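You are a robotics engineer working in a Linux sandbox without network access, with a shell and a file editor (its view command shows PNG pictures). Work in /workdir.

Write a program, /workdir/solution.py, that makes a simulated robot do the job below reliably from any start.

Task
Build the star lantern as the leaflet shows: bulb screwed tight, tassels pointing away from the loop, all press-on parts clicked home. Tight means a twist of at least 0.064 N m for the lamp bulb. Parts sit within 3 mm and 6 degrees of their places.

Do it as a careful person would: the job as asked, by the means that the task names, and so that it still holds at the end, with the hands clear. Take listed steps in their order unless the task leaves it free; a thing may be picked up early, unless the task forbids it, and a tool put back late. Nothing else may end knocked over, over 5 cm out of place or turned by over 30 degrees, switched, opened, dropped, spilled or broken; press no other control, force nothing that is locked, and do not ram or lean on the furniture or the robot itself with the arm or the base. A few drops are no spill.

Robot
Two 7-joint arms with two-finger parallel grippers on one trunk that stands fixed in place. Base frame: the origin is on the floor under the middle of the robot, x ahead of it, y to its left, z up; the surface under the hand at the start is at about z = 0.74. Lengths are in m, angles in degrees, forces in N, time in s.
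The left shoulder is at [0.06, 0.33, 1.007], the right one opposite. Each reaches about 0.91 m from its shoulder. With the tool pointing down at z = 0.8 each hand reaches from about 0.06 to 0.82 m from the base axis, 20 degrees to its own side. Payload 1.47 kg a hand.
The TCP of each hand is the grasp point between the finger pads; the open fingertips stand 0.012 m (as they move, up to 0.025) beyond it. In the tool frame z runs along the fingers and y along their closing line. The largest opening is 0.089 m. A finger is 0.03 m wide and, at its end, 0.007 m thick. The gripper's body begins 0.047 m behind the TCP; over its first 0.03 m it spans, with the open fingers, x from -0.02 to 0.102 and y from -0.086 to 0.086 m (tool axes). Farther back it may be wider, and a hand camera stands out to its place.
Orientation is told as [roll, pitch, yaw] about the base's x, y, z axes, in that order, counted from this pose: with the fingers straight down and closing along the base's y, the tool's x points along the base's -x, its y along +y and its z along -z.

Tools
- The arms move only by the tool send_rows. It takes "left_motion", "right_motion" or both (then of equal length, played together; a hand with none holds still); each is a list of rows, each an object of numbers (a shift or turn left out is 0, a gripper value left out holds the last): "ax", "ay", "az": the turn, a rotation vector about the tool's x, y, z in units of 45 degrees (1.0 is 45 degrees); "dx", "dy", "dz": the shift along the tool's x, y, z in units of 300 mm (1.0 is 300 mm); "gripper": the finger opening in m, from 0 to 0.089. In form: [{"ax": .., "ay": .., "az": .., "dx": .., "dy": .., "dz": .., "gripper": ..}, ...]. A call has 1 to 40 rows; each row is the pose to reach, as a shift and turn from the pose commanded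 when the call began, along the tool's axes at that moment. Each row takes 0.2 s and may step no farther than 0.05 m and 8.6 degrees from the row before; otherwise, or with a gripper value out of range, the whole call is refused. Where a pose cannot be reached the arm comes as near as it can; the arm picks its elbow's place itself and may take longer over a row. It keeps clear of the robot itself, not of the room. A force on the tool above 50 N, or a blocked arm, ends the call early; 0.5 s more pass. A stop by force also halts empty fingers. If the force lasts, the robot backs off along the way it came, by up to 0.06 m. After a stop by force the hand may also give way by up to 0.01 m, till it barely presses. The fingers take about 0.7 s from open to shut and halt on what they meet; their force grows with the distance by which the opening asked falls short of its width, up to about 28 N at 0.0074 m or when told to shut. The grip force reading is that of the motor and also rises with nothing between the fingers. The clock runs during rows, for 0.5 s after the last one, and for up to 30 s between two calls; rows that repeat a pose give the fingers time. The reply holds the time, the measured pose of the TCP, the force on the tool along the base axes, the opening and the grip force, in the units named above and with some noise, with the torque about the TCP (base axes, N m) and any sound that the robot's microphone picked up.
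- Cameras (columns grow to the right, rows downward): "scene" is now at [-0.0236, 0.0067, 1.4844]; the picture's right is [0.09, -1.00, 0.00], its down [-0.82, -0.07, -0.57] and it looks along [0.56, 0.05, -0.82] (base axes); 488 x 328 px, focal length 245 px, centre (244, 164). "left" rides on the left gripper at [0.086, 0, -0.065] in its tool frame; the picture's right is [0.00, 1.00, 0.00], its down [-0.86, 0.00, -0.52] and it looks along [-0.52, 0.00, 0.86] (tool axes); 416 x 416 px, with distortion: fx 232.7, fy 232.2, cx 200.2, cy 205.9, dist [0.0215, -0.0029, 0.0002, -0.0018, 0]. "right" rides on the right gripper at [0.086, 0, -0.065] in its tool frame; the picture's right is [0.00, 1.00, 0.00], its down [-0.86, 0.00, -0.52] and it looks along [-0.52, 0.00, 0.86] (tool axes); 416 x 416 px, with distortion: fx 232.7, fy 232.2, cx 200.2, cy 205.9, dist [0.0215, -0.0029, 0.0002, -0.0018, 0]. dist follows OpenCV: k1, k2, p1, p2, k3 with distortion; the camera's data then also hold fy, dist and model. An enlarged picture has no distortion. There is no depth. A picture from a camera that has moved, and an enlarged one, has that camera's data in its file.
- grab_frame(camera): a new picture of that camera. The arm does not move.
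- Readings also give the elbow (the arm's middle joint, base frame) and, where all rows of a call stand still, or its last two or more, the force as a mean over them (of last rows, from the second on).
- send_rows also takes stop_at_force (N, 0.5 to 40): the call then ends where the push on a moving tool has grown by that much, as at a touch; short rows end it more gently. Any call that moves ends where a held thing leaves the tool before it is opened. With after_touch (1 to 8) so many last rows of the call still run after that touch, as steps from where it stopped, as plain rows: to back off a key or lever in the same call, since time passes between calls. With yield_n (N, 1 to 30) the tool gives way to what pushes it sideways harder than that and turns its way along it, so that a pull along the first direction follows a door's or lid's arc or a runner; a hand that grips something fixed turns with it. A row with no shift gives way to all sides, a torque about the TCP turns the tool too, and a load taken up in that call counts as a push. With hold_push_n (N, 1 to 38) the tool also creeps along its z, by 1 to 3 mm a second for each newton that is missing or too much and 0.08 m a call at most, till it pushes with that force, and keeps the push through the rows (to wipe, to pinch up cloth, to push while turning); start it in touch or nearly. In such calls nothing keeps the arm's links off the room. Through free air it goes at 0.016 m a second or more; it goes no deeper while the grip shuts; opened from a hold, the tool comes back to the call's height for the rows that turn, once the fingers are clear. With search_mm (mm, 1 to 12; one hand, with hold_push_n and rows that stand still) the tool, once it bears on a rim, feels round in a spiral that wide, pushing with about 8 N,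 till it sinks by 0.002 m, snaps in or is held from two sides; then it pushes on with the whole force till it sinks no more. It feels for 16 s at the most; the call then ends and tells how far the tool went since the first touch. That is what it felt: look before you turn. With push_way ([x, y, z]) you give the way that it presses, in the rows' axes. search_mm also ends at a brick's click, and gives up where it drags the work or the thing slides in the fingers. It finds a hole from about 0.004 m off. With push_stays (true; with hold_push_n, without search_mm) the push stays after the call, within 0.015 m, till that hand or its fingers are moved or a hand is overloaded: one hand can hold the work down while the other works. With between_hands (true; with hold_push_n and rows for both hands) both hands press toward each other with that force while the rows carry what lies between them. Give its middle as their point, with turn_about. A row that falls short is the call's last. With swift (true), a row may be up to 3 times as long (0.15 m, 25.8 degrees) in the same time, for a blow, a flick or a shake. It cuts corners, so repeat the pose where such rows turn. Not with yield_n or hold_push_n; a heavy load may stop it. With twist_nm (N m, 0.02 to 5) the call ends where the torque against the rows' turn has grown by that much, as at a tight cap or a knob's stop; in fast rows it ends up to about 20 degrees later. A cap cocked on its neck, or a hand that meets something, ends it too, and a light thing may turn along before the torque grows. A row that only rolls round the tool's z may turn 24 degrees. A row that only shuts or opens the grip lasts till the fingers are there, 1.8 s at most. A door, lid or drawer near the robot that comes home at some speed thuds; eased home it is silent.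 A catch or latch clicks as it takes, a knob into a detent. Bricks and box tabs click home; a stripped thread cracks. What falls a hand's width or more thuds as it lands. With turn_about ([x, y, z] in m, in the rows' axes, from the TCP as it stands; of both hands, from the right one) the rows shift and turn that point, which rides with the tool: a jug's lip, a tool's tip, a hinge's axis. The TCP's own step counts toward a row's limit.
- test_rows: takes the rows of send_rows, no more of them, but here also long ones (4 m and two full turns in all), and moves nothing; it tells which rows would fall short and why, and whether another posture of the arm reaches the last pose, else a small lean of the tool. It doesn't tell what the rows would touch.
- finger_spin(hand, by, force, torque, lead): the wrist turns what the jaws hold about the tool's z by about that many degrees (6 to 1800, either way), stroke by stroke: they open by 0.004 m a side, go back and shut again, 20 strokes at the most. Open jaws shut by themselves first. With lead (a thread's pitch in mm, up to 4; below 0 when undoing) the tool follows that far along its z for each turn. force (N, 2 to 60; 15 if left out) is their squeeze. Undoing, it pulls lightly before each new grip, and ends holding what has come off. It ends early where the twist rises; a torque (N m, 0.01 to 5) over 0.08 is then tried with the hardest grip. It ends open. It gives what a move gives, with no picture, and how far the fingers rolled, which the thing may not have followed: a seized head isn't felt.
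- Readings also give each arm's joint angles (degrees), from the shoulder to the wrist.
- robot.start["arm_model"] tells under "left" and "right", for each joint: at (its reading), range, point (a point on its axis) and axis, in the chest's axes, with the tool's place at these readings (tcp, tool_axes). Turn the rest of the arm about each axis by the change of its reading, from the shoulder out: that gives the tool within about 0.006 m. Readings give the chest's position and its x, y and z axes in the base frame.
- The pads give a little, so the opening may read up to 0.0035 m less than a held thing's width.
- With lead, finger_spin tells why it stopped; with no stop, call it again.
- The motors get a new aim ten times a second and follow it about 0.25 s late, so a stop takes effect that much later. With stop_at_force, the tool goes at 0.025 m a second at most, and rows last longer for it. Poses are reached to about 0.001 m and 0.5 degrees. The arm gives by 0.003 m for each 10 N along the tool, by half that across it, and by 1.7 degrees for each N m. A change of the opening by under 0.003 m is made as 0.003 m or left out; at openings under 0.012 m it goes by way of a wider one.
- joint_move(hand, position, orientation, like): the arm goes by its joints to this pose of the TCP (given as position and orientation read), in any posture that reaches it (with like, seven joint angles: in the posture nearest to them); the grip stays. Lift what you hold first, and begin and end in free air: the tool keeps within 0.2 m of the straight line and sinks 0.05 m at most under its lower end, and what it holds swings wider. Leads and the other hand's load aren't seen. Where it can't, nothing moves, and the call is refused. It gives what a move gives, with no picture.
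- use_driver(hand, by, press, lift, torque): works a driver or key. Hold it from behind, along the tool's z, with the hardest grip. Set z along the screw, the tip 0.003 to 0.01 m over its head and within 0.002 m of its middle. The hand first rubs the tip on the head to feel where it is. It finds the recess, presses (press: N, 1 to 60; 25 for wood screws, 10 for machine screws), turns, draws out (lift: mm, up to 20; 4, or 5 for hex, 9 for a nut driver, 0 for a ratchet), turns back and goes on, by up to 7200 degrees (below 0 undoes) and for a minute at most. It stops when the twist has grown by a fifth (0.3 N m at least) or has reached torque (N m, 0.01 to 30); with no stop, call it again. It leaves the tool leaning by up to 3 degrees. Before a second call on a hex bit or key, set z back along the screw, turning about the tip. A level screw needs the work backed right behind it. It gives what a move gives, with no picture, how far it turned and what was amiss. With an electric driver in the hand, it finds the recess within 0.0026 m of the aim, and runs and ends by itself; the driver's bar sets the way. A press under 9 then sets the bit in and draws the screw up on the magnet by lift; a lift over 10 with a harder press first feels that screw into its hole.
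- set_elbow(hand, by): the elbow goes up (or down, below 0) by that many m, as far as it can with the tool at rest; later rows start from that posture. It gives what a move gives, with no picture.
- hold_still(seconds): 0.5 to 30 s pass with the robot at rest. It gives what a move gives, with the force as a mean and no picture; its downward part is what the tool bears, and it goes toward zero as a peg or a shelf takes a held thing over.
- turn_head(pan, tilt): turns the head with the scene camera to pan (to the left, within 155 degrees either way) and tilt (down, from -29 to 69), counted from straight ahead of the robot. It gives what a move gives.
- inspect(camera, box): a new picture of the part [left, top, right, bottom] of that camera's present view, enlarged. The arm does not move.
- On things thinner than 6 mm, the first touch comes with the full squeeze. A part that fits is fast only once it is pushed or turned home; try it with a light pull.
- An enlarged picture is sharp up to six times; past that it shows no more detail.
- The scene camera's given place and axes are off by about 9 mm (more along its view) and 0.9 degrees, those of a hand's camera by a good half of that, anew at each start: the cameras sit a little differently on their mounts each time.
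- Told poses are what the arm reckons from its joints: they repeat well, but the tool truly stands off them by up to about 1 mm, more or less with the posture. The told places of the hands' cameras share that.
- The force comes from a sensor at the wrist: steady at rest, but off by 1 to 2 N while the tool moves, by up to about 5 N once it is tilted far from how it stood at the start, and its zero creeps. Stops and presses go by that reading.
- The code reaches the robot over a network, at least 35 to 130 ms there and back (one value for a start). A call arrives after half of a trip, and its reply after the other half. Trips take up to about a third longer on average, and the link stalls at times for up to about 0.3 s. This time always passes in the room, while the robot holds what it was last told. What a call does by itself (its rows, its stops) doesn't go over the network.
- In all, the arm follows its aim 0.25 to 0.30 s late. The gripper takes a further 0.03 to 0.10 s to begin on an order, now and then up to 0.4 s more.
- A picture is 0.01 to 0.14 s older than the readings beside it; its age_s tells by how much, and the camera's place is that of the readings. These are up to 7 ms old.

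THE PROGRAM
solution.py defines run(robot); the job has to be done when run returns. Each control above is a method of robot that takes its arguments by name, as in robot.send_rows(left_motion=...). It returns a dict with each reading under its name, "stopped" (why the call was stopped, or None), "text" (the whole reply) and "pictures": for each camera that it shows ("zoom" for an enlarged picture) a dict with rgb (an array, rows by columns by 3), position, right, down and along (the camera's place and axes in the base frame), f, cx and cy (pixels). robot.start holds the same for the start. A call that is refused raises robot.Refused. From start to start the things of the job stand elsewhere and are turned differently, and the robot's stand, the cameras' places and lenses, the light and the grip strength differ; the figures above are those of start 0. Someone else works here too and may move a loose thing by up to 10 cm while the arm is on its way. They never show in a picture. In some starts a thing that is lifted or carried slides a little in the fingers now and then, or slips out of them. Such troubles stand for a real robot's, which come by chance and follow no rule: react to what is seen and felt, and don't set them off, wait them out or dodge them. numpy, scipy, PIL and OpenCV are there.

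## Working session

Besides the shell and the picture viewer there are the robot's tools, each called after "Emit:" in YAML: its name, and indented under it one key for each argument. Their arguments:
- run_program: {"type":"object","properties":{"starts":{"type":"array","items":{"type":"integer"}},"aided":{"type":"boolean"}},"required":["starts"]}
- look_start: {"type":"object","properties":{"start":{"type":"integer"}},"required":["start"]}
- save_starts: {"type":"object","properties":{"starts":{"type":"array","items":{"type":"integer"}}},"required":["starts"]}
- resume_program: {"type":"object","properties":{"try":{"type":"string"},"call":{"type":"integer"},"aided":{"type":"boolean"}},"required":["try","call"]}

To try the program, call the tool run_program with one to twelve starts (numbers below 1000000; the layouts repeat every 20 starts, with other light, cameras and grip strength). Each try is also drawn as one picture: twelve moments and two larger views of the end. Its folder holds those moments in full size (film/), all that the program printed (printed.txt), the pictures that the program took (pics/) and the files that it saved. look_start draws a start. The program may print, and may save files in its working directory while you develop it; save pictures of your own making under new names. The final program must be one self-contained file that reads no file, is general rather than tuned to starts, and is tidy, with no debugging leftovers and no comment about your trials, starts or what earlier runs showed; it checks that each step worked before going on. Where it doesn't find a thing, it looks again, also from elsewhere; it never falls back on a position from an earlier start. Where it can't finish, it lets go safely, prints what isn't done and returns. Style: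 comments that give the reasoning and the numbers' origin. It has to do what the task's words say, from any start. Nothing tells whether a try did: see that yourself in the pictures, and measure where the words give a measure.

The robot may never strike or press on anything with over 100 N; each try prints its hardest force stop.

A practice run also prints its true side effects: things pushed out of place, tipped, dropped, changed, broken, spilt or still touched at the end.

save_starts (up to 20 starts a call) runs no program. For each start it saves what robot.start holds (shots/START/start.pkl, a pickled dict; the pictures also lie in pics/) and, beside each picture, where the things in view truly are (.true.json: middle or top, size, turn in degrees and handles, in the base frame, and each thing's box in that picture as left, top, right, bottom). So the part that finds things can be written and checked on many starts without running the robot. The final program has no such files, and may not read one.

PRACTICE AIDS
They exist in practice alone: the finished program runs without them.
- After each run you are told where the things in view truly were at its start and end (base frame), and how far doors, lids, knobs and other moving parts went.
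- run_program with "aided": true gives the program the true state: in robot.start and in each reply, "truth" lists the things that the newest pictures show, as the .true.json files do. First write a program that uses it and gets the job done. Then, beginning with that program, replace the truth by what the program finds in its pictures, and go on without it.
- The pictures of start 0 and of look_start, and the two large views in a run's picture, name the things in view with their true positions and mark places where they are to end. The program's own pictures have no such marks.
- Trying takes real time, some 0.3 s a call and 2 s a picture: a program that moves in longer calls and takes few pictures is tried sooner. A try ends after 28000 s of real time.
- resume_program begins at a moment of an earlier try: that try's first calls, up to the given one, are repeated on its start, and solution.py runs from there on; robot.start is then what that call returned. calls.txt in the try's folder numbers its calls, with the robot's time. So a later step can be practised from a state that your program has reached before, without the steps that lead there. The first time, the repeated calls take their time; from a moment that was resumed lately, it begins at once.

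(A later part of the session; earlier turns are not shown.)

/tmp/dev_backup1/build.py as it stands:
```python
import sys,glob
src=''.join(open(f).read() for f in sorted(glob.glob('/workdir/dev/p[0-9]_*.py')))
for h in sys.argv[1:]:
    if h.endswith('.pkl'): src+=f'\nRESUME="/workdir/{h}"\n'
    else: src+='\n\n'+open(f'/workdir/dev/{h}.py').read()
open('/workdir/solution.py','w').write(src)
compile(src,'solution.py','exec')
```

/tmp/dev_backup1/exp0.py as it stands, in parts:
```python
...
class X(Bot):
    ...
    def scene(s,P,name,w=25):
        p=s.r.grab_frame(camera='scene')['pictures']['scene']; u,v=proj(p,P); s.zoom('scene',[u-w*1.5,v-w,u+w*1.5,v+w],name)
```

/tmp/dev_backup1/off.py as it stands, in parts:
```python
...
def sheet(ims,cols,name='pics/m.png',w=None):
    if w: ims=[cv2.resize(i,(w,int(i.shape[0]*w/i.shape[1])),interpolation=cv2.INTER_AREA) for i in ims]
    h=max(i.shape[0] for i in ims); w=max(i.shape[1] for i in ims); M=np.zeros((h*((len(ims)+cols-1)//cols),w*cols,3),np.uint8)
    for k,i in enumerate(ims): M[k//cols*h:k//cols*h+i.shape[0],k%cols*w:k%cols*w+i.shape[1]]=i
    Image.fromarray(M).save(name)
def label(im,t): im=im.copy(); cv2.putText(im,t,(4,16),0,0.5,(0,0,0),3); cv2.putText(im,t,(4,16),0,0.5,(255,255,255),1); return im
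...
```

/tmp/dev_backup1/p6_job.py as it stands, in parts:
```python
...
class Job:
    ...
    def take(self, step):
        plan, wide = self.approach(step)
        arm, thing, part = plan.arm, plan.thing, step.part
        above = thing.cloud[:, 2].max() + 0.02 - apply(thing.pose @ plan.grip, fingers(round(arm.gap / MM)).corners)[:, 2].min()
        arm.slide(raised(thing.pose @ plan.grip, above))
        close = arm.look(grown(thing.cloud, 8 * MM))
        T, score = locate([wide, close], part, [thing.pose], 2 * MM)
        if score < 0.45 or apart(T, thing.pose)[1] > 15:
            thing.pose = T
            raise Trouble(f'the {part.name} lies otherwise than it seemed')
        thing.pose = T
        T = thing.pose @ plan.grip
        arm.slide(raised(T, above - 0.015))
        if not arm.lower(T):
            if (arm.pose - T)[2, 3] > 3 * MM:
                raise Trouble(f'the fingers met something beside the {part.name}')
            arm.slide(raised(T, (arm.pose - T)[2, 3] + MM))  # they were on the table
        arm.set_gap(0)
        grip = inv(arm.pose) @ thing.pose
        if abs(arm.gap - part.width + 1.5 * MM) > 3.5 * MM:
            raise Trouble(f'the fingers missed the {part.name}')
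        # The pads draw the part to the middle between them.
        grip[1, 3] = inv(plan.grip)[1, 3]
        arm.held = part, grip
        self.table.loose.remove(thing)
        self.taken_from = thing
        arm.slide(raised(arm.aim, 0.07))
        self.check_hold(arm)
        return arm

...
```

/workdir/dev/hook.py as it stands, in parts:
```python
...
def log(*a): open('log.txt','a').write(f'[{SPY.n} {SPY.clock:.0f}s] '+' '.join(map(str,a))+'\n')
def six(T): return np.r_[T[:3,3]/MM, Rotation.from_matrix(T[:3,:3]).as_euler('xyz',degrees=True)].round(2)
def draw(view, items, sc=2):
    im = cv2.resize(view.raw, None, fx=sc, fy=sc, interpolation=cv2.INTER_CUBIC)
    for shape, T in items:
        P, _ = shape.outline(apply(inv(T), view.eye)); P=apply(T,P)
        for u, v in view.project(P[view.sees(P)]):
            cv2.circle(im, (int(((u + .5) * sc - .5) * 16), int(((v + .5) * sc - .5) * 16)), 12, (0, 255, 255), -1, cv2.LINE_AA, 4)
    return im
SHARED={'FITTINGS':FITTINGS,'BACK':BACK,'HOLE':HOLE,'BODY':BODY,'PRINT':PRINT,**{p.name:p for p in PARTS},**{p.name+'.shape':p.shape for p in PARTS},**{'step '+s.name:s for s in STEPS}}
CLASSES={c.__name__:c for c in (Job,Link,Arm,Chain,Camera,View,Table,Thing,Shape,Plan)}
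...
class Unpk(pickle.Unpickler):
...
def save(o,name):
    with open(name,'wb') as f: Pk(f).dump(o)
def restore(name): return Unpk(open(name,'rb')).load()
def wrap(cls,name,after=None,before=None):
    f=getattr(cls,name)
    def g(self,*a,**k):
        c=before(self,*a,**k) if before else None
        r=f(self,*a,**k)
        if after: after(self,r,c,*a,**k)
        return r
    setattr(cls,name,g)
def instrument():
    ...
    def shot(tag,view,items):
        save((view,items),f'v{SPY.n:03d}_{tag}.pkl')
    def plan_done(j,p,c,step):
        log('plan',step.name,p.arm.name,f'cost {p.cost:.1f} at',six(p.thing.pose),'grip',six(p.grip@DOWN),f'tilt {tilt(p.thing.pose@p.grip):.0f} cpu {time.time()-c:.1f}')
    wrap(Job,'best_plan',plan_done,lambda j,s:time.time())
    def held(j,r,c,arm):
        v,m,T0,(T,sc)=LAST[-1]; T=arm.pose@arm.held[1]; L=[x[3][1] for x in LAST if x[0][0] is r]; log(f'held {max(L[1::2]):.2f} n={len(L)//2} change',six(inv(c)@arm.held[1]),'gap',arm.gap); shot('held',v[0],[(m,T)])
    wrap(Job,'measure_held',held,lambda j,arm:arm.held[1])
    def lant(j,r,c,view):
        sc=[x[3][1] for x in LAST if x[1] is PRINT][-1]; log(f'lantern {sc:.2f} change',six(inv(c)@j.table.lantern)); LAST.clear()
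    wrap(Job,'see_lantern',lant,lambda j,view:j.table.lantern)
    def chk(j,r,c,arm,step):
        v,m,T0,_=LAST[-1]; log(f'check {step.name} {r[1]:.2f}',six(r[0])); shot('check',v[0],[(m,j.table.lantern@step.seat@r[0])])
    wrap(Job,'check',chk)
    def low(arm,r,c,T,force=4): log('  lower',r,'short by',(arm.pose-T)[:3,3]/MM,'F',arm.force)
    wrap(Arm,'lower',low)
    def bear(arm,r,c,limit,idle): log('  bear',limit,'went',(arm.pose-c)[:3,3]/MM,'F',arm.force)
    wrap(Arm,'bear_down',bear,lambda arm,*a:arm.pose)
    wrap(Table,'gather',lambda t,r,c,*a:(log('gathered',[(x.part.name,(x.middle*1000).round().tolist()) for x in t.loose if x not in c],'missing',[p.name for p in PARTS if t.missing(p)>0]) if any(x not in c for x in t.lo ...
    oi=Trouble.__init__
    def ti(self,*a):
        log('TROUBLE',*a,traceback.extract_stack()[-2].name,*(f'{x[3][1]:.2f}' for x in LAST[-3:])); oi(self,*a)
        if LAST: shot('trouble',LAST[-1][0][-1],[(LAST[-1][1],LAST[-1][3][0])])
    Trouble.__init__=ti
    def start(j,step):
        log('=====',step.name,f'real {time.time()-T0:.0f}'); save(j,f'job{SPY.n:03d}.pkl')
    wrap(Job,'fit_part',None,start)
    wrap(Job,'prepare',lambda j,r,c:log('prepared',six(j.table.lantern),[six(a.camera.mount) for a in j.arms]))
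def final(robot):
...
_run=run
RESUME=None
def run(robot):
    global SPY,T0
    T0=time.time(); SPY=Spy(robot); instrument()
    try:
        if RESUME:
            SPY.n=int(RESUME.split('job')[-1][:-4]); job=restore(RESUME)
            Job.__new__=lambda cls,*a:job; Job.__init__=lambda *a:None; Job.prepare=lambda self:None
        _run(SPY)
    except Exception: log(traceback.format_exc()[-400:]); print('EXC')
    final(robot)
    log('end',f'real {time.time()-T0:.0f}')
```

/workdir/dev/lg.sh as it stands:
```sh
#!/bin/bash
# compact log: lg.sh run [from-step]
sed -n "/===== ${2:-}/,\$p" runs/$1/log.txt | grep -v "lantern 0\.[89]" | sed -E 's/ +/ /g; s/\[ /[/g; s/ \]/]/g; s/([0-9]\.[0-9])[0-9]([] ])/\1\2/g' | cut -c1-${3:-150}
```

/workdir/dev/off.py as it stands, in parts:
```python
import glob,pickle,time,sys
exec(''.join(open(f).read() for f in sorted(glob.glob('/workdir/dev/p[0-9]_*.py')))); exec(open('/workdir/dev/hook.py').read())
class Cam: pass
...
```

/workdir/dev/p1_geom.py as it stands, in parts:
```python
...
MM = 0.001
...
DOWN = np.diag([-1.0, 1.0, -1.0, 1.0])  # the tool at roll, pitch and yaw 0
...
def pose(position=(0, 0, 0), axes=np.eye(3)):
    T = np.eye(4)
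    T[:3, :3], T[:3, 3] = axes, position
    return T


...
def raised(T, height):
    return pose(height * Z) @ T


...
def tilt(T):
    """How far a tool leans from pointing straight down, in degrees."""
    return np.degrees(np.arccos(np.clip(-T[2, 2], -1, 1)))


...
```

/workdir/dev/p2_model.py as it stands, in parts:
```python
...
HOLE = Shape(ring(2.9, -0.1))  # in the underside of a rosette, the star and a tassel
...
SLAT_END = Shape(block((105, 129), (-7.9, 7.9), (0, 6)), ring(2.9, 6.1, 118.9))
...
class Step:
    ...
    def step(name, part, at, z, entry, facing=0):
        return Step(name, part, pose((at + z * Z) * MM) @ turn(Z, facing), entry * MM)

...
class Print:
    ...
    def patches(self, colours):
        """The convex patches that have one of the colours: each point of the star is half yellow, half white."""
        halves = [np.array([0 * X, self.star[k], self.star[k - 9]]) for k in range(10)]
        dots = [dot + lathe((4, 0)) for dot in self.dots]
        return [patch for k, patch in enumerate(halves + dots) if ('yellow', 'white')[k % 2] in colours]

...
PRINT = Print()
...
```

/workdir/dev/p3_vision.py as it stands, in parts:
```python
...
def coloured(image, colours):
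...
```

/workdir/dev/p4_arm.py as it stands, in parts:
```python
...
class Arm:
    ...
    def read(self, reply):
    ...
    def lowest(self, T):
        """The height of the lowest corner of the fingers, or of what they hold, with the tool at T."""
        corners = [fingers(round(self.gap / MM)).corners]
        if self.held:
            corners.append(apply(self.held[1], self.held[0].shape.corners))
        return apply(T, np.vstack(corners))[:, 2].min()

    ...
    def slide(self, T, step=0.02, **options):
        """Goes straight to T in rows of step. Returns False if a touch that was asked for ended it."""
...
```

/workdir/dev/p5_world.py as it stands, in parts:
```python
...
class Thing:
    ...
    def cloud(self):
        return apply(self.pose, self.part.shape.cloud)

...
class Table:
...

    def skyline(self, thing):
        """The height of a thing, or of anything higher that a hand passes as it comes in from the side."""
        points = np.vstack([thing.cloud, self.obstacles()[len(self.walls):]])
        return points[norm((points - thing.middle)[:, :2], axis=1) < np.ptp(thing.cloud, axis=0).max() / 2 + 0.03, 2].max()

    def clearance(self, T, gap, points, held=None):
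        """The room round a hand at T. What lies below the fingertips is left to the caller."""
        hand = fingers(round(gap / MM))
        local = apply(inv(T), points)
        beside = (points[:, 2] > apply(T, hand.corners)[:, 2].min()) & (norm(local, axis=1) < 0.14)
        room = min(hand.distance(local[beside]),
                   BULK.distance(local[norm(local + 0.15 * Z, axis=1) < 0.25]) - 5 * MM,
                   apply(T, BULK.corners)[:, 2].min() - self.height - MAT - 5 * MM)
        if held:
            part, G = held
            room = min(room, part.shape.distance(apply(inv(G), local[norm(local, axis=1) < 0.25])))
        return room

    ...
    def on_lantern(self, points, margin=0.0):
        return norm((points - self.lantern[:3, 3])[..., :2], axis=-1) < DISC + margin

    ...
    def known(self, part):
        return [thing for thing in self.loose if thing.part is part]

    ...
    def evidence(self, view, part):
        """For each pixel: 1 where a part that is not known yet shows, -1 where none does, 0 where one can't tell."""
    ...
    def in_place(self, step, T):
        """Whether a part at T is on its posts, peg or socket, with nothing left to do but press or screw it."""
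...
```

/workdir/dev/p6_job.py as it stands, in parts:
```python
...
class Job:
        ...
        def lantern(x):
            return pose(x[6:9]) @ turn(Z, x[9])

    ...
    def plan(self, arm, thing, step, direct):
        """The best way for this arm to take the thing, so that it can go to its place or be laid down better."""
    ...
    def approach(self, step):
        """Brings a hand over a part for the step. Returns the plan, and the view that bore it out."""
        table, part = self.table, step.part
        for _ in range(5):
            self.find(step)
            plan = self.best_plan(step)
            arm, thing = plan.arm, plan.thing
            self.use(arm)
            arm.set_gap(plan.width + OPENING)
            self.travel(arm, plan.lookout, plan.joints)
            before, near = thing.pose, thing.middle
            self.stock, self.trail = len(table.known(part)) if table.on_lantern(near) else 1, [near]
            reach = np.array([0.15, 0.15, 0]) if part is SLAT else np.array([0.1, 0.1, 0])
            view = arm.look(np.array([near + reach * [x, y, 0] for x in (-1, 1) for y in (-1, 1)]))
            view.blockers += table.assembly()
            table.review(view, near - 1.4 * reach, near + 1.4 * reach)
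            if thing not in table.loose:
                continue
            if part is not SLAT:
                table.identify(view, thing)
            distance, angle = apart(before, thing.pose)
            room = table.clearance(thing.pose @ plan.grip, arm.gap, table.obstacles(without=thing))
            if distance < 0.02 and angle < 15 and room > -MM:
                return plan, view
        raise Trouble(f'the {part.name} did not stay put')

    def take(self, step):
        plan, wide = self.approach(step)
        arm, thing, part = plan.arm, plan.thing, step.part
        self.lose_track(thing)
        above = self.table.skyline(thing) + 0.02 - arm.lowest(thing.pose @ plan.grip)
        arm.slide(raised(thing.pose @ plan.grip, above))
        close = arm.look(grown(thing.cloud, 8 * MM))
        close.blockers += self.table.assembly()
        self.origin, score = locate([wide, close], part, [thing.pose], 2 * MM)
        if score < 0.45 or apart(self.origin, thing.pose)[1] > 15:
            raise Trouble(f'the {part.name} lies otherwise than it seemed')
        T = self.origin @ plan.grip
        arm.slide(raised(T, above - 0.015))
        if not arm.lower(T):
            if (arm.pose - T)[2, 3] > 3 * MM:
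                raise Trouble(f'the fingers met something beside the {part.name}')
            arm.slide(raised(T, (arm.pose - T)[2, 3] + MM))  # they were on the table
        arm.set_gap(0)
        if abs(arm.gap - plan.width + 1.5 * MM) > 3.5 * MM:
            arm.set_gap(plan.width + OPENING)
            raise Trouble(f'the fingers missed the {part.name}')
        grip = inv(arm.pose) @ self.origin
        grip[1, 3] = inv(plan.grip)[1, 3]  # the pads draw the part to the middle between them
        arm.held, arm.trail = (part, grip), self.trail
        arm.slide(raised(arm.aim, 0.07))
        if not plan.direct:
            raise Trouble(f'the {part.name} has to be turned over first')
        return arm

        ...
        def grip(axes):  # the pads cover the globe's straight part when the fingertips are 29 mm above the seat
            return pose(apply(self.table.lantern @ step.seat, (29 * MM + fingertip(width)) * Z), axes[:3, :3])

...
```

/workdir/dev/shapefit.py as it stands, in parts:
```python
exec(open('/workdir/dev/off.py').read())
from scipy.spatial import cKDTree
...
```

```bash
cd /workdir; python - <<'EOF'
def sub(f,a,b):
    s=open(f).read(); assert s.count(a)==1,(f,a,s.count(a)); open(f,'w').write(s.replace(a,b))
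f='dev/p5_world.py'
s=open(f).read(); i=s.index("    def skyline"); j=s.index("    def clearance(self,"); open(f,'w').write(s[:i]+s[j:])
f='dev/p6_job.py'
sub(f,"""        above = self.table.skyline(thing) + 0.02 - arm.lowest(thing.pose @ plan.grip)
        arm.slide(raised(thing.pose @ plan.grip, above))
""","""        T = thing.pose @ plan.grip
        above = thing.cloud[:, 2].max() + 0.02 - arm.lowest(T)
        arm.slide(raised(T, 0.1))
        arm.slide(raised(T, above))
""")
sub(f,"len(table.known(part)) if table.on_lantern(near) else 1, [near]","len(table.known(part)), [near]")
f='dev/hook.py'
s=open(f).read(); i=s.index("    def plan_done"); j=s.index("    def low(")
s=s[:i]+'''    def plan_done(j,p,c,step):
        log('plan',step.name,p.arm.name,'' if p.direct else 'TURN',f'cost {p.cost:.1f} at',six(p.thing.pose).round(),'grip',six(p.grip@DOWN).round(),f'tilt {tilt(p.thing.pose@p.grip):.0f} cpu {time.time()-c:.1f}')
    wrap(Job,'best_plan',plan_done,lambda j,s:time.time())
    def held(j,r,c,arm):
        T=arm.pose@arm.held[1]; L=[x[3][1] for x in LAST if x[0][0] is r]; log(f'held {max(L[1::2]):.2f}/{L[-1]:.2f} n={len(L)//2} change',six(inv(c)@arm.held[1]),'gap',arm.gap); shot('held',r,[(arm.held[0].shape,T)])
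    wrap(Job,'measure_held',held,lambda j,arm:arm.held[1])
    def lant(j,r,c,view):
        sc=[x[3][1] for x in LAST if x[1] is PRINT][-1]; log(f'lantern {sc:.2f} change',six(inv(c)@j.table.lantern)); LAST.clear()
    wrap(Job,'see_lantern',lant,lambda j,view:j.table.lantern)
    def chk(j,r,c,arm,step):
        log(f'check {step.name}',*(f'{x[3][1]:.2f}' for x in LAST[-2:]),six(inv(j.table.lantern@step.seat)@r)); shot('check',LAST[-1][0][0],[(x[1],x[3][0]) for x in LAST[-2:]])
    wrap(Job,'check',chk)
    def fallen(t,r,c,step,views,spot):
        new=[x for x in t.loose if x not in c[0]]
        log('hunt',step.name,(spot/MM).round(),len(views),'views ->',*[(six(x.pose).round(),'in place' if t.in_place(step,x.pose) else '') for x in new],f'best {max(x[3][1] for x in LAST if x[1] is step.part.shape):.2f} cpu {time.time()-c[1]:.1f}')
        save((t,step,views,spot,new),f'h{SPY.n:03d}.pkl')
    wrap(Table,'find_fallen',fallen,lambda t,*a:(LAST.clear(),(list(t.loose),time.time()))[1])
    wrap(Job,'lay_down',lambda j,r,c,arm:log('laid',six(arm.pose@c).round(),f'tilt {tilt(arm.pose):.0f}'),lambda j,arm:arm.held[1])
'''+s[j:]
s=s.replace('''    def start(j,step):
        log('=====',step.name,f'real {time.time()-T0:.0f}'); save(j,f'job{SPY.n:03d}.pkl')''','''    def start(j,step,snaps):
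        log('=====',step.name,f'real {time.time()-T0:.0f}'); save(j,f'job{SPY.n:03d}.pkl'); SPY.step=step''')
s=s.replace("'HOLE':HOLE,","'HOLE':HOLE,'SLAT_END':SLAT_END,")
s=s.replace("""    wrap(Job,'prepare',""","""    for f in EXTRA: f()
    wrap(Job,'prepare',""")
s=s.replace("RESUME=None","RESUME=None; EXTRA=[]")
s=s.replace("Job.prepare=lambda self:None","Job.prepare=lambda self:None\n            ofp=Job.fit_part; Job.fit_part=lambda j,step,n:None if step in j.table.fitted else ofp(j,step,n)")
s=s.replace("log(traceback.format_exc()[-400:])","log(traceback.format_exc()[-900:])")
open(f,'w').write(s)
EOF
cat > /tmp/t1.py <<'EOF'
exec(open('/workdir/dev/off.py').read())
# which patches hold the white probes
for k,p in enumerate(PRINT.patches(('white',))[:5]):
    from scipy.spatial import Delaunay
    print((Delaunay(p[:,:2]).find_simplex(PRINT.whites[:,:2])>=0).sum(), end=' ')
EOF
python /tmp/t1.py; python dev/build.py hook
```

```text
4 4 4 4 4 
```

Emit:
run_program:
  starts: [0,2,4]
  aided: true

```text
start 0: the program ran to its end; ended at 768 s after 473 calls; force stops 0; side effects: none; picture: runs/032_start0/film.png
truly, at the start (base frame, m): lantern back middle [0.529, 0.1, 0.766], turned -90.0 degrees; star slat middle [0.49, 0.31, 0.757], turned 4.0 degrees; star slat middle [0.51, 0.364, 0.757], turned -1.0 degrees; star slat middle [0.487, 0.415, 0.757], turned 0.0 degrees; star slat middle [0.475, 0.458, 0.757], turned -5.0 degrees; star slat middle [0.449, 0.521, 0.757], turned -5.0 degrees; spacer bead middle [0.642, -0.13, 0.749], turned -30.0 degrees; rosette middle [0.338, 0.037, 0.75], turned -17.0 degrees; rosette middle [0.448, -0.099, 0.748], turned -77.0 degrees; rosette middle [0.594, -0.211, 0.748], turned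 -70.0 degrees; rosette middle [0.446, -0.164, 0.748], turned 123.0 degrees; rosette middle [0.534, -0.336, 0.748], turned 105.0 degrees; lamp bulb middle [0.364, -0.147, 0.752], turned 95.0 degrees; lamp shade middle [0.675, -0.239, 0.764], turned -62.0 degrees; centre star middle [0.462, -0.232, 0.747], turned 11.0 degrees; tassel middle [0.312, -0.089, 0.75], turned 170.0 degrees
truly, at the end (base frame, m): lantern back middle [0.528, 0.101, 0.766], turned -90.0 degrees; star slat middle [0.529, 0.137, 0.753], turned -19.0 degrees; star slat middle [0.486, 0.078, 0.759], turned -54.0 degrees; star slat middle [0.556, 0.1, 0.765], turned -90.0 degrees; star slat middle [0.486, 0.124, 0.771], turned -126.0 degrees; star slat middle [0.528, 0.064, 0.777], turned 18.0 degrees; spacer bead middle [0.642, 0.099, 0.765], turned 42.0 degrees; rosette middle [0.642, 0.1, 0.789], turned 90.0 degrees; rosette middle [0.416, 0.175, 0.77], turned -91.0 degrees; rosette middle [0.556, 0.219, 0.783], turned -120.0 degrees; rosette middle [0.555, -0.018, 0.777], turned 149.0 degrees; rosette middle [0.415, 0.028, 0.789], turned -179.0 degrees; lamp bulb middle [0.517, 0.101, 0.774], turned 156.0 degrees; lamp shade middle [0.517, 0.101, 0.782], turned 149.0 degrees; centre star middle [0.515, 0.099, 0.812], turned 126.0 degrees; tassel middle [0.354, 0.132, 0.753], turned -91.0 degrees
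slat 3: the slat slipped out of the fingers
tassel 2: the tassel slipped out of the fingers
The lantern is built.

start 2: the program ran to its end; ended at 852 s after 558 calls; force stops 0; side effects: none; picture: runs/032_start2/film.png
truly, at the start (base frame, m): lantern back middle [0.479, 0.05, 0.766], turned -90.0 degrees; star slat middle [0.46, 0.244, 0.743], turned 1.0 degrees; star slat middle [0.426, 0.317, 0.757], turned 3.0 degrees; star slat middle [0.437, 0.365, 0.757], turned 0.0 degrees; star slat middle [0.428, 0.419, 0.757], turned -1.0 degrees; star slat middle [0.426, 0.468, 0.757], turned 0.0 degrees; spacer bead middle [0.623, -0.167, 0.749], turned -133.0 degrees; rosette middle [0.568, -0.155, 0.748], turned 20.0 degrees; rosette middle [0.272, 0.055, 0.75], turned 168.0 degrees; rosette middle [0.449, -0.21, 0.748], turned 155.0 degrees; rosette middle [0.554, -0.225, 0.748], turned -18.0 degrees; rosette middle [0.411, -0.29, 0.748], turned 27.0 degrees; lamp bulb middle [0.392, -0.181, 0.752], turned -89.0 degrees; lamp shade middle [0.288, -0.409, 0.764], turned -75.0 degrees; centre star middle [0.333, -0.311, 0.747], turned 72.0 degrees; tassel middle [0.292, -0.172, 0.749], turned 126.0 degrees
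truly, at the end (base frame, m): lantern back middle [0.479, 0.05, 0.766], turned -92.0 degrees; star slat middle [0.481, 0.087, 0.753], turned -20.0 degrees; star slat middle [0.436, 0.029, 0.759], turned -56.0 degrees; star slat middle [0.506, 0.049, 0.765], turned -92.0 degrees; star slat middle [0.437, 0.074, 0.771], turned -128.0 degrees; star slat middle [0.479, 0.013, 0.777], turned -164.0 degrees; spacer bead middle [0.592, 0.046, 0.765], turned 134.0 degrees; rosette middle [0.369, 0.128, 0.77], turned 88.0 degrees; rosette middle [0.593, 0.046, 0.789], turned 118.0 degrees; rosette middle [0.502, -0.07, 0.777], turned 148.0 degrees; rosette middle [0.51, 0.168, 0.783], turned -62.0 degrees; rosette middle [0.364, -0.019, 0.789], turned 28.0 degrees; lamp shade middle [0.468, 0.051, 0.782], turned -35.0 degrees; centre star middle [0.468, 0.048, 0.812], turned -164.0 degrees; tassel middle [0.306, 0.086, 0.753], turned -92.0 degrees; tassel middle [0.304, 0.025, 0.753], turned -91.0 degrees
shade: the shade does not go on
slat 1: the fingers met something beside the slat
The lantern is built.

start 4: the program ran to its end; ended at 2078 s after 938 calls; force stops 0; side effects: none; picture: runs/032_start4/film.png
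truly, at the start (base frame, m): lantern back middle [0.482, -0.099, 0.766], turned -90.0 degrees; star slat middle [0.395, 0.105, 0.757], turned 6.0 degrees; star slat middle [0.498, 0.162, 0.757], turned 3.0 degrees; star slat middle [0.437, 0.215, 0.757], turned 0.0 degrees; star slat middle [0.429, 0.259, 0.757], turned 0.0 degrees; star slat middle [0.397, 0.319, 0.757], turned 1.0 degrees; spacer bead middle [0.278, -0.19, 0.751], turned 127.0 degrees; rosette middle [0.507, -0.46, 0.748], turned -142.0 degrees; rosette middle [0.529, -0.534, 0.748], turned 98.0 degrees; rosette middle [0.385, -0.495, 0.748], turned 17.0 degrees; rosette middle [0.624, -0.389, 0.748], turned 49.0 degrees; rosette middle [0.484, -0.365, 0.748], turned 55.0 degrees; lamp bulb middle [0.273, -0.396, 0.752], turned 178.0 degrees; lamp shade middle [0.635, -0.516, 0.764], turned -83.0 degrees; centre star middle [0.277, -0.619, 0.747], turned 109.0 degrees; tassel middle [0.434, -0.582, 0.749], turned 164.0 degrees
truly, at the end (base frame, m): lantern back middle [0.482, -0.099, 0.766], turned -90.0 degrees; star slat middle [0.395, 0.105, 0.757], turned 6.0 degrees; star slat middle [0.498, 0.162, 0.757], turned 3.0 degrees; star slat middle [0.437, 0.215, 0.757], turned 0.0 degrees; star slat middle [0.429, 0.259, 0.757], turned 0.0 degrees; star slat middle [0.397, 0.319, 0.757], turned 1.0 degrees; spacer bead middle [0.278, -0.19, 0.751], turned 127.0 degrees; rosette middle [0.507, -0.46, 0.748], turned -142.0 degrees; rosette middle [0.529, -0.534, 0.748], turned 98.0 degrees; rosette middle [0.385, -0.495, 0.748], turned 17.0 degrees; rosette middle [0.624, -0.389, 0.748], turned 49.0 degrees; rosette middle [0.484, -0.365, 0.748], turned 55.0 degrees; lamp bulb middle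 [0.273, -0.396, 0.752], turned 178.0 degrees; lamp shade middle [0.635, -0.516, 0.764], turned -83.0 degrees; centre star middle [0.277, -0.619, 0.747], turned 109.0 degrees; tassel middle [0.434, -0.582, 0.749], turned 164.0 degrees
bulb: the bulb did not stay put
bulb: no bulb was found
bulb: no bulb was found
bulb: no bulb was found
bulb: the bulb did not stay put
bulb: no bulb was found
bulb: the bulb did not stay put
bulb: the bulb did not stay put
bulb: the bulb did not stay put
bulb: the bulb lies otherwise than it seemed
Not done: bulb, shade, slat 1, slat 2, slat 3, slat 4, bead, slat 5, rosette 1, rosette 2, rosette 3, rosette 4, rosette 5, star, tassel 1, tassel 2
```

```bash
cd /workdir; bash dev/lg.sh 032_start4 "" 170 | head -40; echo; grep -h "FINAL" runs/032_start[02]/log.txt
```

```text
[38 46s] ===== bulb real 76
[47 81s] hunt bulb [340. -300. 760.] 3 views -> best 0.3 cpu 9.2
[53 98s] hunt bulb [520. -300. 760.] 3 views -> best 0.0 cpu 0.9
[59 106s] hunt bulb [340. -500. 760.] 3 views -> best 0.1 cpu 5.9
[65 119s] hunt bulb [340. -100. 760.] 3 views -> best 0.4 cpu 3.0
[71 130s] hunt bulb [520. -500. 760.] 3 views -> best 0.2 cpu 6.7
[77 145s] hunt bulb [520. -100. 760.] 3 views -> (array([483., -93., 754., 20., -20., -5.]), '') best 0.5 cpu 9.2
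[77 145s] plan bulb right cost 1.7 at [483. -93. 754. 20. -20. -5.] grip [5. 5. 42. 0. -32. -135.] tilt 4 cpu 0.9
[87 168s] hunt bulb [475. -100. 760.] 3 views -> (array([473., -93., 753., 9., 2., -0.]), '') best 0.5 cpu 5.3
[87 168s] plan bulb right cost 0.2 at [473. -93. 753. 9. 2. -0.] grip [0. 2. 44. 0. -8. -90.] tilt 2 cpu 0.3
[97 186s] hunt bulb [474. -97. 760.] 3 views -> (array([476., -100., 751., -3., -1., 0.]), '') best 0.4 cpu 6.7
[97 186s] plan bulb right cost 0.2 at [476. -100. 751. -3. -1. 0.] grip [0. 0. 44. 0. 0. -90.] tilt 3 cpu 0.4
[107 206s] hunt bulb [476. -99. 760.] 3 views -> (array([467., -101., 754., -3., 12., 1.]), '') best 0.4 cpu 5.9
[107 206s] plan bulb right cost 0.7 at [467. -101. 754. -3. 12. 1.] grip [0. 0. 44. 0. 0. -165.] tilt 13 cpu 1.4
[117 227s] hunt bulb [472. -99. 760.] 3 views -> (array([479., -103., 757., -2., 3., -0.]), '') best 0.4 cpu 5.8
[117 227s] plan bulb right cost 0.3 at [479. -103. 757. -2. 3. -0.] grip [0. 0. 44. 0. 0. -90.] tilt 3 cpu 0.8
[120 236s] TROUBLE the bulb did not stay put approach 0.4 0.4 0.31
[120 236s] ===== bulb real 266
[127 246s] hunt bulb [480. -102. 760.] 3 views -> (array([470., -84., 756., 25., 10., 5.]), '') best 0.5 cpu 6.7
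[127 246s] plan bulb right cost 1.3 at [470. -84. 756. 25. 10. 5.] grip [-1. 5. 43. 0. -24. -75.] tilt 4 cpu 1.1
[137 268s] hunt bulb [474. -94. 760.] 3 views -> best 0.4 cpu 4.9
[148 290s] hunt bulb [340. -100. 760.] 3 views -> best 0.4 cpu 3.9
[157 309s] hunt bulb [520. 100. 760.] 3 views -> best 0.0 cpu 1.1
[164 324s] hunt bulb [520. -300. 760.] 3 views -> best 0.0 cpu 1.7
[164 324s] TROUBLE out of the right arm's reach visit 0.0 0.0 0.00
[164 324s] TROUBLE out of the right arm's reach visit 0.0 0.0 0.00
[175 342s] hunt bulb [340. 100. 760.] 3 views -> best 0.0 cpu 1.2
[182 355s] hunt bulb [340. -300. 760.] 3 views -> best 0.3 cpu 10.4
[192 386s] hunt bulb [700. 100. 760.] 3 views -> best 0.0 cpu 3.7
[195 399s] TROUBLE out of the right arm's reach visit 0.0 0.0 0.96
[200 408s] hunt bulb [700. -300. 760.] 2 views -> best 0.4 cpu 3.6
[207 425s] hunt bulb [520. 300. 760.] 3 views -> best 0.0 cpu 1.5
[214 439s] hunt bulb [520. -500. 760.] 3 views -> best 0.2 cpu 8.4
[221 458s] hunt bulb [340. 300. 760.] 3 views -> best 0.3 cpu 14.0
[228 483s] hunt bulb [340. -500. 760.] 3 views -> best 0.2 cpu 5.3
[235 501s] hunt bulb [700. 300. 760.] 3 views -> best 0.0 cpu 3.8
[244 525s] hunt bulb [700. -500. 760.] 3 views -> best 0.1 cpu 6.6
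[251 546s] hunt bulb [520. 500. 760.] 3 views -> best 0.1 cpu 7.1
[257 560s] hunt bulb [340. 500. 760.] 3 views -> best 0.1 cpu 6.8
[263 578s] hunt bulb [700. 500. 760.] 3 views -> best 0.0 cpu 4.9

[472 768s] FINAL bulb:[0,0,0] shade:[0,0,1] slat 1:[0,-1,0]y-1 slat 2:[0,0,0]y0 slat 3:[0,-1,0]y0 slat 4:[0,0,0]y0 bead:[0,-2,0] slat 5:[-1,0,0]y0 rosette 1:[0,-1,-1]y0 rosette 2:[0,1,-2]y-1 rosette 3:[-1,0,-1]y-1 rosette 4:[0,-1,-1]y0 rosette 5:[-1,0,-1]y1 star:[-4,-2,2]y0 tassel 1:[1,1,-1]y-1 tassel 2:[1,61,-1]y-1
[557 852s] FINAL bulb:[0,1,0] shade:[0,1,1] slat 1:[0,0,0]y0 slat 2:[0,0,0]y0 slat 3:[-1,0,0]y0 slat 4:[-1,0,0]y0 bead:[-1,0,0] slat 5:[0,0,0]y0 rosette 1:[0,0,-1]y0 rosette 2:[-1,1,-2]y0 rosette 3:[0,0,-1]y0 rosette 4:[-1,0,-1]y0 rosette 5:[0,1,-1]y0 star:[-2,-2,2]y0 tassel 1:[0,0,-1]y0 tassel 2:[3,60,-1]y0
```

View /workdir/runs/032_start0/film.png

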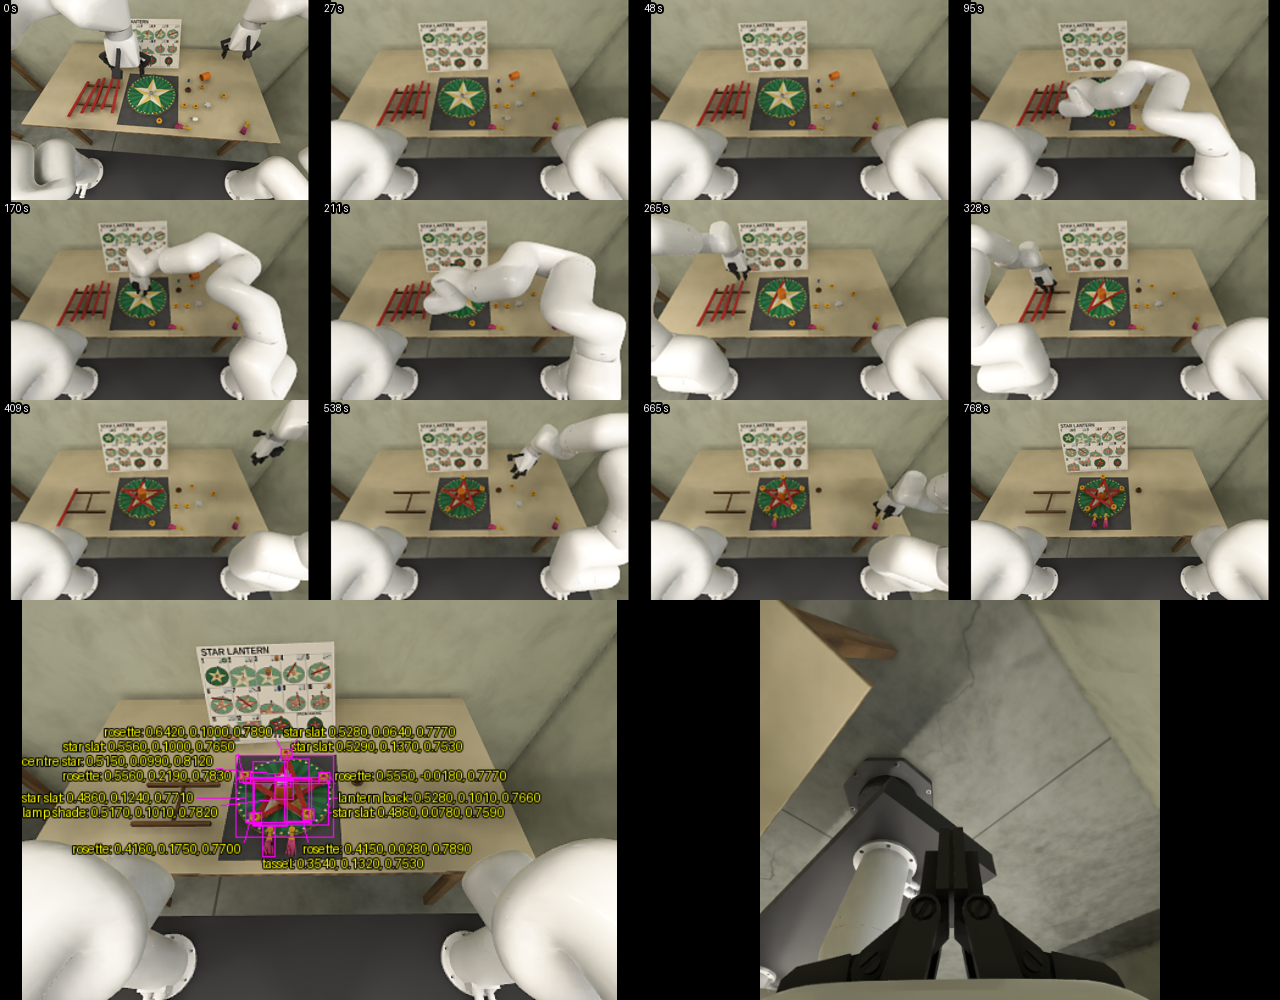

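```bash
cd /workdir; head -4 runs/032_start4/log.txt | cut -c1-600; cat > dev/th.py <<'EOF'
# python dev/th.py hNNN.pkl ... : views and evidence of a hunt
exec(open('/workdir/dev/off.py').read())
ims=[]
for f in sys.argv[1:]:
    t,step,views,spot,new=restore(f)
    for x in new: t.loose.remove(x)
    for v in (views+views)[:3]:
        e=t.evidence(v,step.part)
        im=draw(v,[(x.part.shape,x.pose) for x in new],1)
        ev=np.dstack([((e+1)*127).astype(np.uint8)]*3)
        ims.append(np.vstack([label(im,f.split('/')[-1]),cv2.resize(ev,im.shape[1::-1])]))
    print(views[0].camera.white, views[0].size)
sheet(ims,3,w=400)
EOF
python dev/th.py runs/032_start4/h047.pkl
```

```text
[38 46s] gathered [('slat', [395.0, 105.0, 756.0]), ('slat', [499.0, 162.0, 756.0]), ('slat', [437.0, 215.0, 756.0]), ('slat', [396.0, 319.0, 757.0]), ('slat', [429.0, 259.0, 756.0]), ('tassel', [368.0, -386.0, 750.0]), ('tassel', [436.0, -582.0, 750.0]), ('rosette', [531.0, -535.0, 750.0]), ('rosette', [386.0, -496.0, 749.0]), ('rosette', [508.0, -461.0, 750.0]), ('rosette', [485.0, -365.0, 750.0]), ('rosette', [625.0, -389.0, 750.0]), ('shade', [637.0, -516.0, 764.0]), ('bead', [279.0, -192.0, 750.0])] missing ['star', 'bulb']
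[38 46s] prepared [472.   -99.65 750.01   0.     0.     0.1 ] [array([ -0.41,  -0.06, -10.42,  -0.03,  -0.4 ,  -0.53]), array([-1.26, -0.12,  1.28,  0.3 ,  0.16, -0.37])]
[38 46s] ===== bulb real 76
[47 81s] hunt bulb [ 340. -300.  760.] 3 views -> best 0.30 cpu 9.2
[212.67 207.19 181.57] [416 416]
```

View /workdir/pics/m.png

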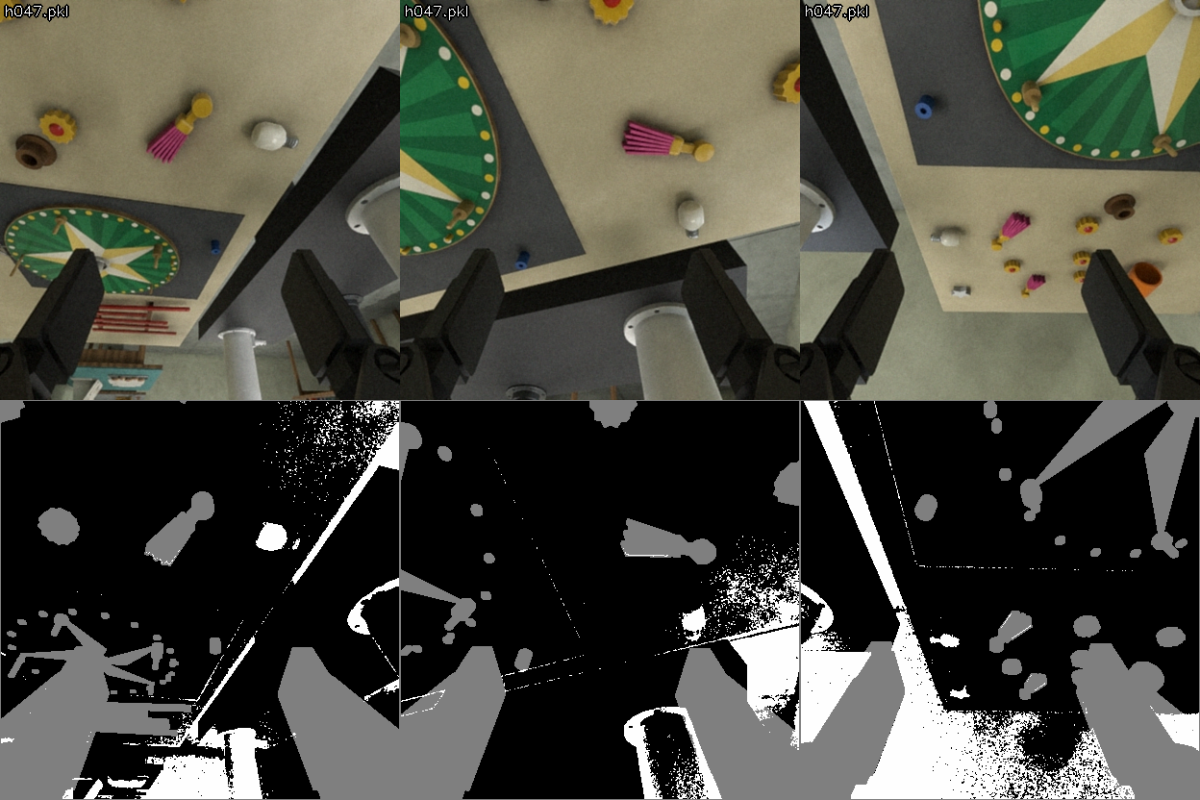

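```bash
cd /workdir; ls runs/032_start4/pics | head -50 | tr '\n' ' '; sed -n 34,39p runs/032_start4/calls.txt | cut -c1-200; cat dev/t.py | head -60; cat dev/e1.py
```

```text
000_left.json 000_left.png 000_right.json 000_right.png 000_scene.json 000_scene.png 001_zoom.json 001_zoom.png 002_zoom.json 002_zoom.png 003_zoom.json 003_zoom.png 009_zoom.json 009_zoom.png 010_zoom.json 010_zoom.png 011_zoom.json 011_zoom.png 015_zoom.json 015_zoom.png 017_zoom.json 017_zoom.png 020_zoom.json 020_zoom.png 022_zoom.json 022_zoom.png 025_zoom.json 025_zoom.png 030_zoom.json 030_zoom.png 032_zoom.json 032_zoom.png 035_zoom.json 035_zoom.png 037_zoom.json 037_zoom.png 040_zoom.json 040_zoom.png 042_zoom.json 042_zoom.png 043_zoom.json 043_zoom.png 044_zoom.json 044_zoom.png 045_zoom.json 045_zoom.png 046_zoom.json 046_zoom.png 048_zoom.json 048_zoom.png 34 46.5 s joint_move
35 46.5 s inspect
36 46.9 s inspect
37 46.9 s inspect
38 47.0 s inspect
39 69.1 s inspect
exec(open('dev/off.py').read())
class A: shoulder=np.zeros(3)
ims=[]
for s in range(10):
    truth=pickle.load(open(f'runs/022_start{s}/truth.pkl','rb')); t=Table([A]); t0=time.time(); V=[]
    v,d=load(f'runs/022_start{s}/S1.pkl'); t.lantern=L=d['lantern']
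    seen=t.find_lantern(v,(5,5,10,1,1,2)); seen=min((seen@turn(Z,72*k) for k in range(5)),key=lambda U:apart(U,L)[1]); mount=inv(v.told)@L@inv(seen)@v.told
    for k,(lo,hi) in enumerate([((0.25,0.1),(0.85,0.65)),((0.2,-0.3),(0.85,0.3)),((0.2,-0.68),(0.85,-0.1))]):
        v,d=load(f'runs/022_start{s}/S{k}.pkl'); v.camera.mount=mount; V.append((v,lo,hi))
    t.find_leaflet(V[1][0]); t.gather(*V)
    for v,lo,hi in V: t.find_clutter(v,lo,hi)
    out=[]
    for th in t.loose:
        C=th.part.shape.corners; m=apply(th.pose,(C.min(0)+C.max(0))/2)
        e=min([norm(np.array(x['centre'])-m) for x in truth if NAMES.get(x['name']) is th.part] or [9])/MM
        out.append(f'{th.part.name[:2]}{e:.0f}')
    print(s,six(mount),' '.join(out),'missing',[(p.name,t.missing(p)) for p in PARTS if t.missing(p)],len(t.clutter),round(time.time()-t0,1))
    if s in (3,4,5,9):
      for v,lo,hi in V:
        im=draw(v,[(x.part.shape,x.pose) for x in t.loose],1)
        for u in v.project(t.clutter): cv2.circle(im,tuple(u.round().astype(int)),0,(0,0,255),-1)
        ims.append(im)
sheet(ims,3)
def run(robot):
    global SPY
    SPY=Spy(robot); t0=time.time()
    of=Table.find_lantern
    def fl(self,view,play):
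        T=of(self,view,play); log('lantern',view.camera.name,None if T is None else six(T)); dump(view,f'L{SPY.n}',T=T); return T
    Table.find_lantern=fl
    job=Job(SPY); job.prepare(); t=job.table
    for a in job.arms: log(a.name,six(a.camera.mount),a.camera.white)
    log('lantern',six(t.lantern),'leaflet',t.leaflet.min(0),t.leaflet.max(0),job.scene.white, time.time()-t0)
    job.park(job.right)
    for k,(lo,hi) in enumerate([((0.25,0.1),(0.85,0.65)),((0.2,-0.3),(0.85,0.3)),((0.2,-0.68),(0.85,-0.1))]):
        v=job.scene_view(lo,hi); dump(v,f'S{k}',lantern=t.lantern)
    robot.grab_frame(camera='scene'); truth=robot.grab_frame(camera='scene')['truth']; pickle.dump(truth,open('truth.pkl','wb'))
    rng=np.random.default_rng(int(t.lantern[0,3]*1e6)); seen=[]
    for th in truth:
        n=th['name']
        if n=='lantern back': log(th); continue
        if n=='rosette' and seen.count(n)>=2: continue
        if n=='star slat' and th['tilt']==0 and th['centre'][2]==0.757 and seen.count(n)>=1: continue
        seen.append(n); arm=job.left if n=='star slat' else job.right; job.use(arm); c=np.array(th['centre'])
        for rep in range(3 if n=='tassel' else 1):
            a0=th['yaw'] if n=='star slat' else rng.uniform(0,360)
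            try:
                R=[turn(Z,a0+a)@turn(Y,tl)@DOWN for a in ((0,180) if n=='star slat' else (0,60)) for tl in (0,)]
                job.visit(arm,[pose(c+0.09*Z-(0.05*r[:3,0] if n=='star slat' else 0))@r for r in R])
            except Trouble as e: log(n,e); continue
            r=0.15 if n=='star slat' else 0.05
            v=arm.look(c+block((-r,r),(-r,r),(0,))/MM); dump(v,f'P{SPY.n}',th=th,tool=arm.pose,gap=arm.gap,lantern=t.lantern)
    log('end',time.time()-t0)
```

```bash
cd /workdir; cat > /tmp/t2.py <<'EOF'
exec(open('/workdir/dev/off.py').read())
import json
j=restore('runs/032_start4/job038.pkl')
print(j.scene.white)
ims=[]
for n in (45,46):
    im=np.array(Image.open(f'runs/032_start4/pics/{n:03d}_zoom.png').convert('RGB'))
    m=coloured(im/j.scene.white,('white',))
    ims+= [im,np.dstack([m*255]*3).astype(np.uint8)]
sheet(ims,2,w=640)
EOF
python /tmp/t2.py
```

```text
[180.79 163.6  138.2 ]
```

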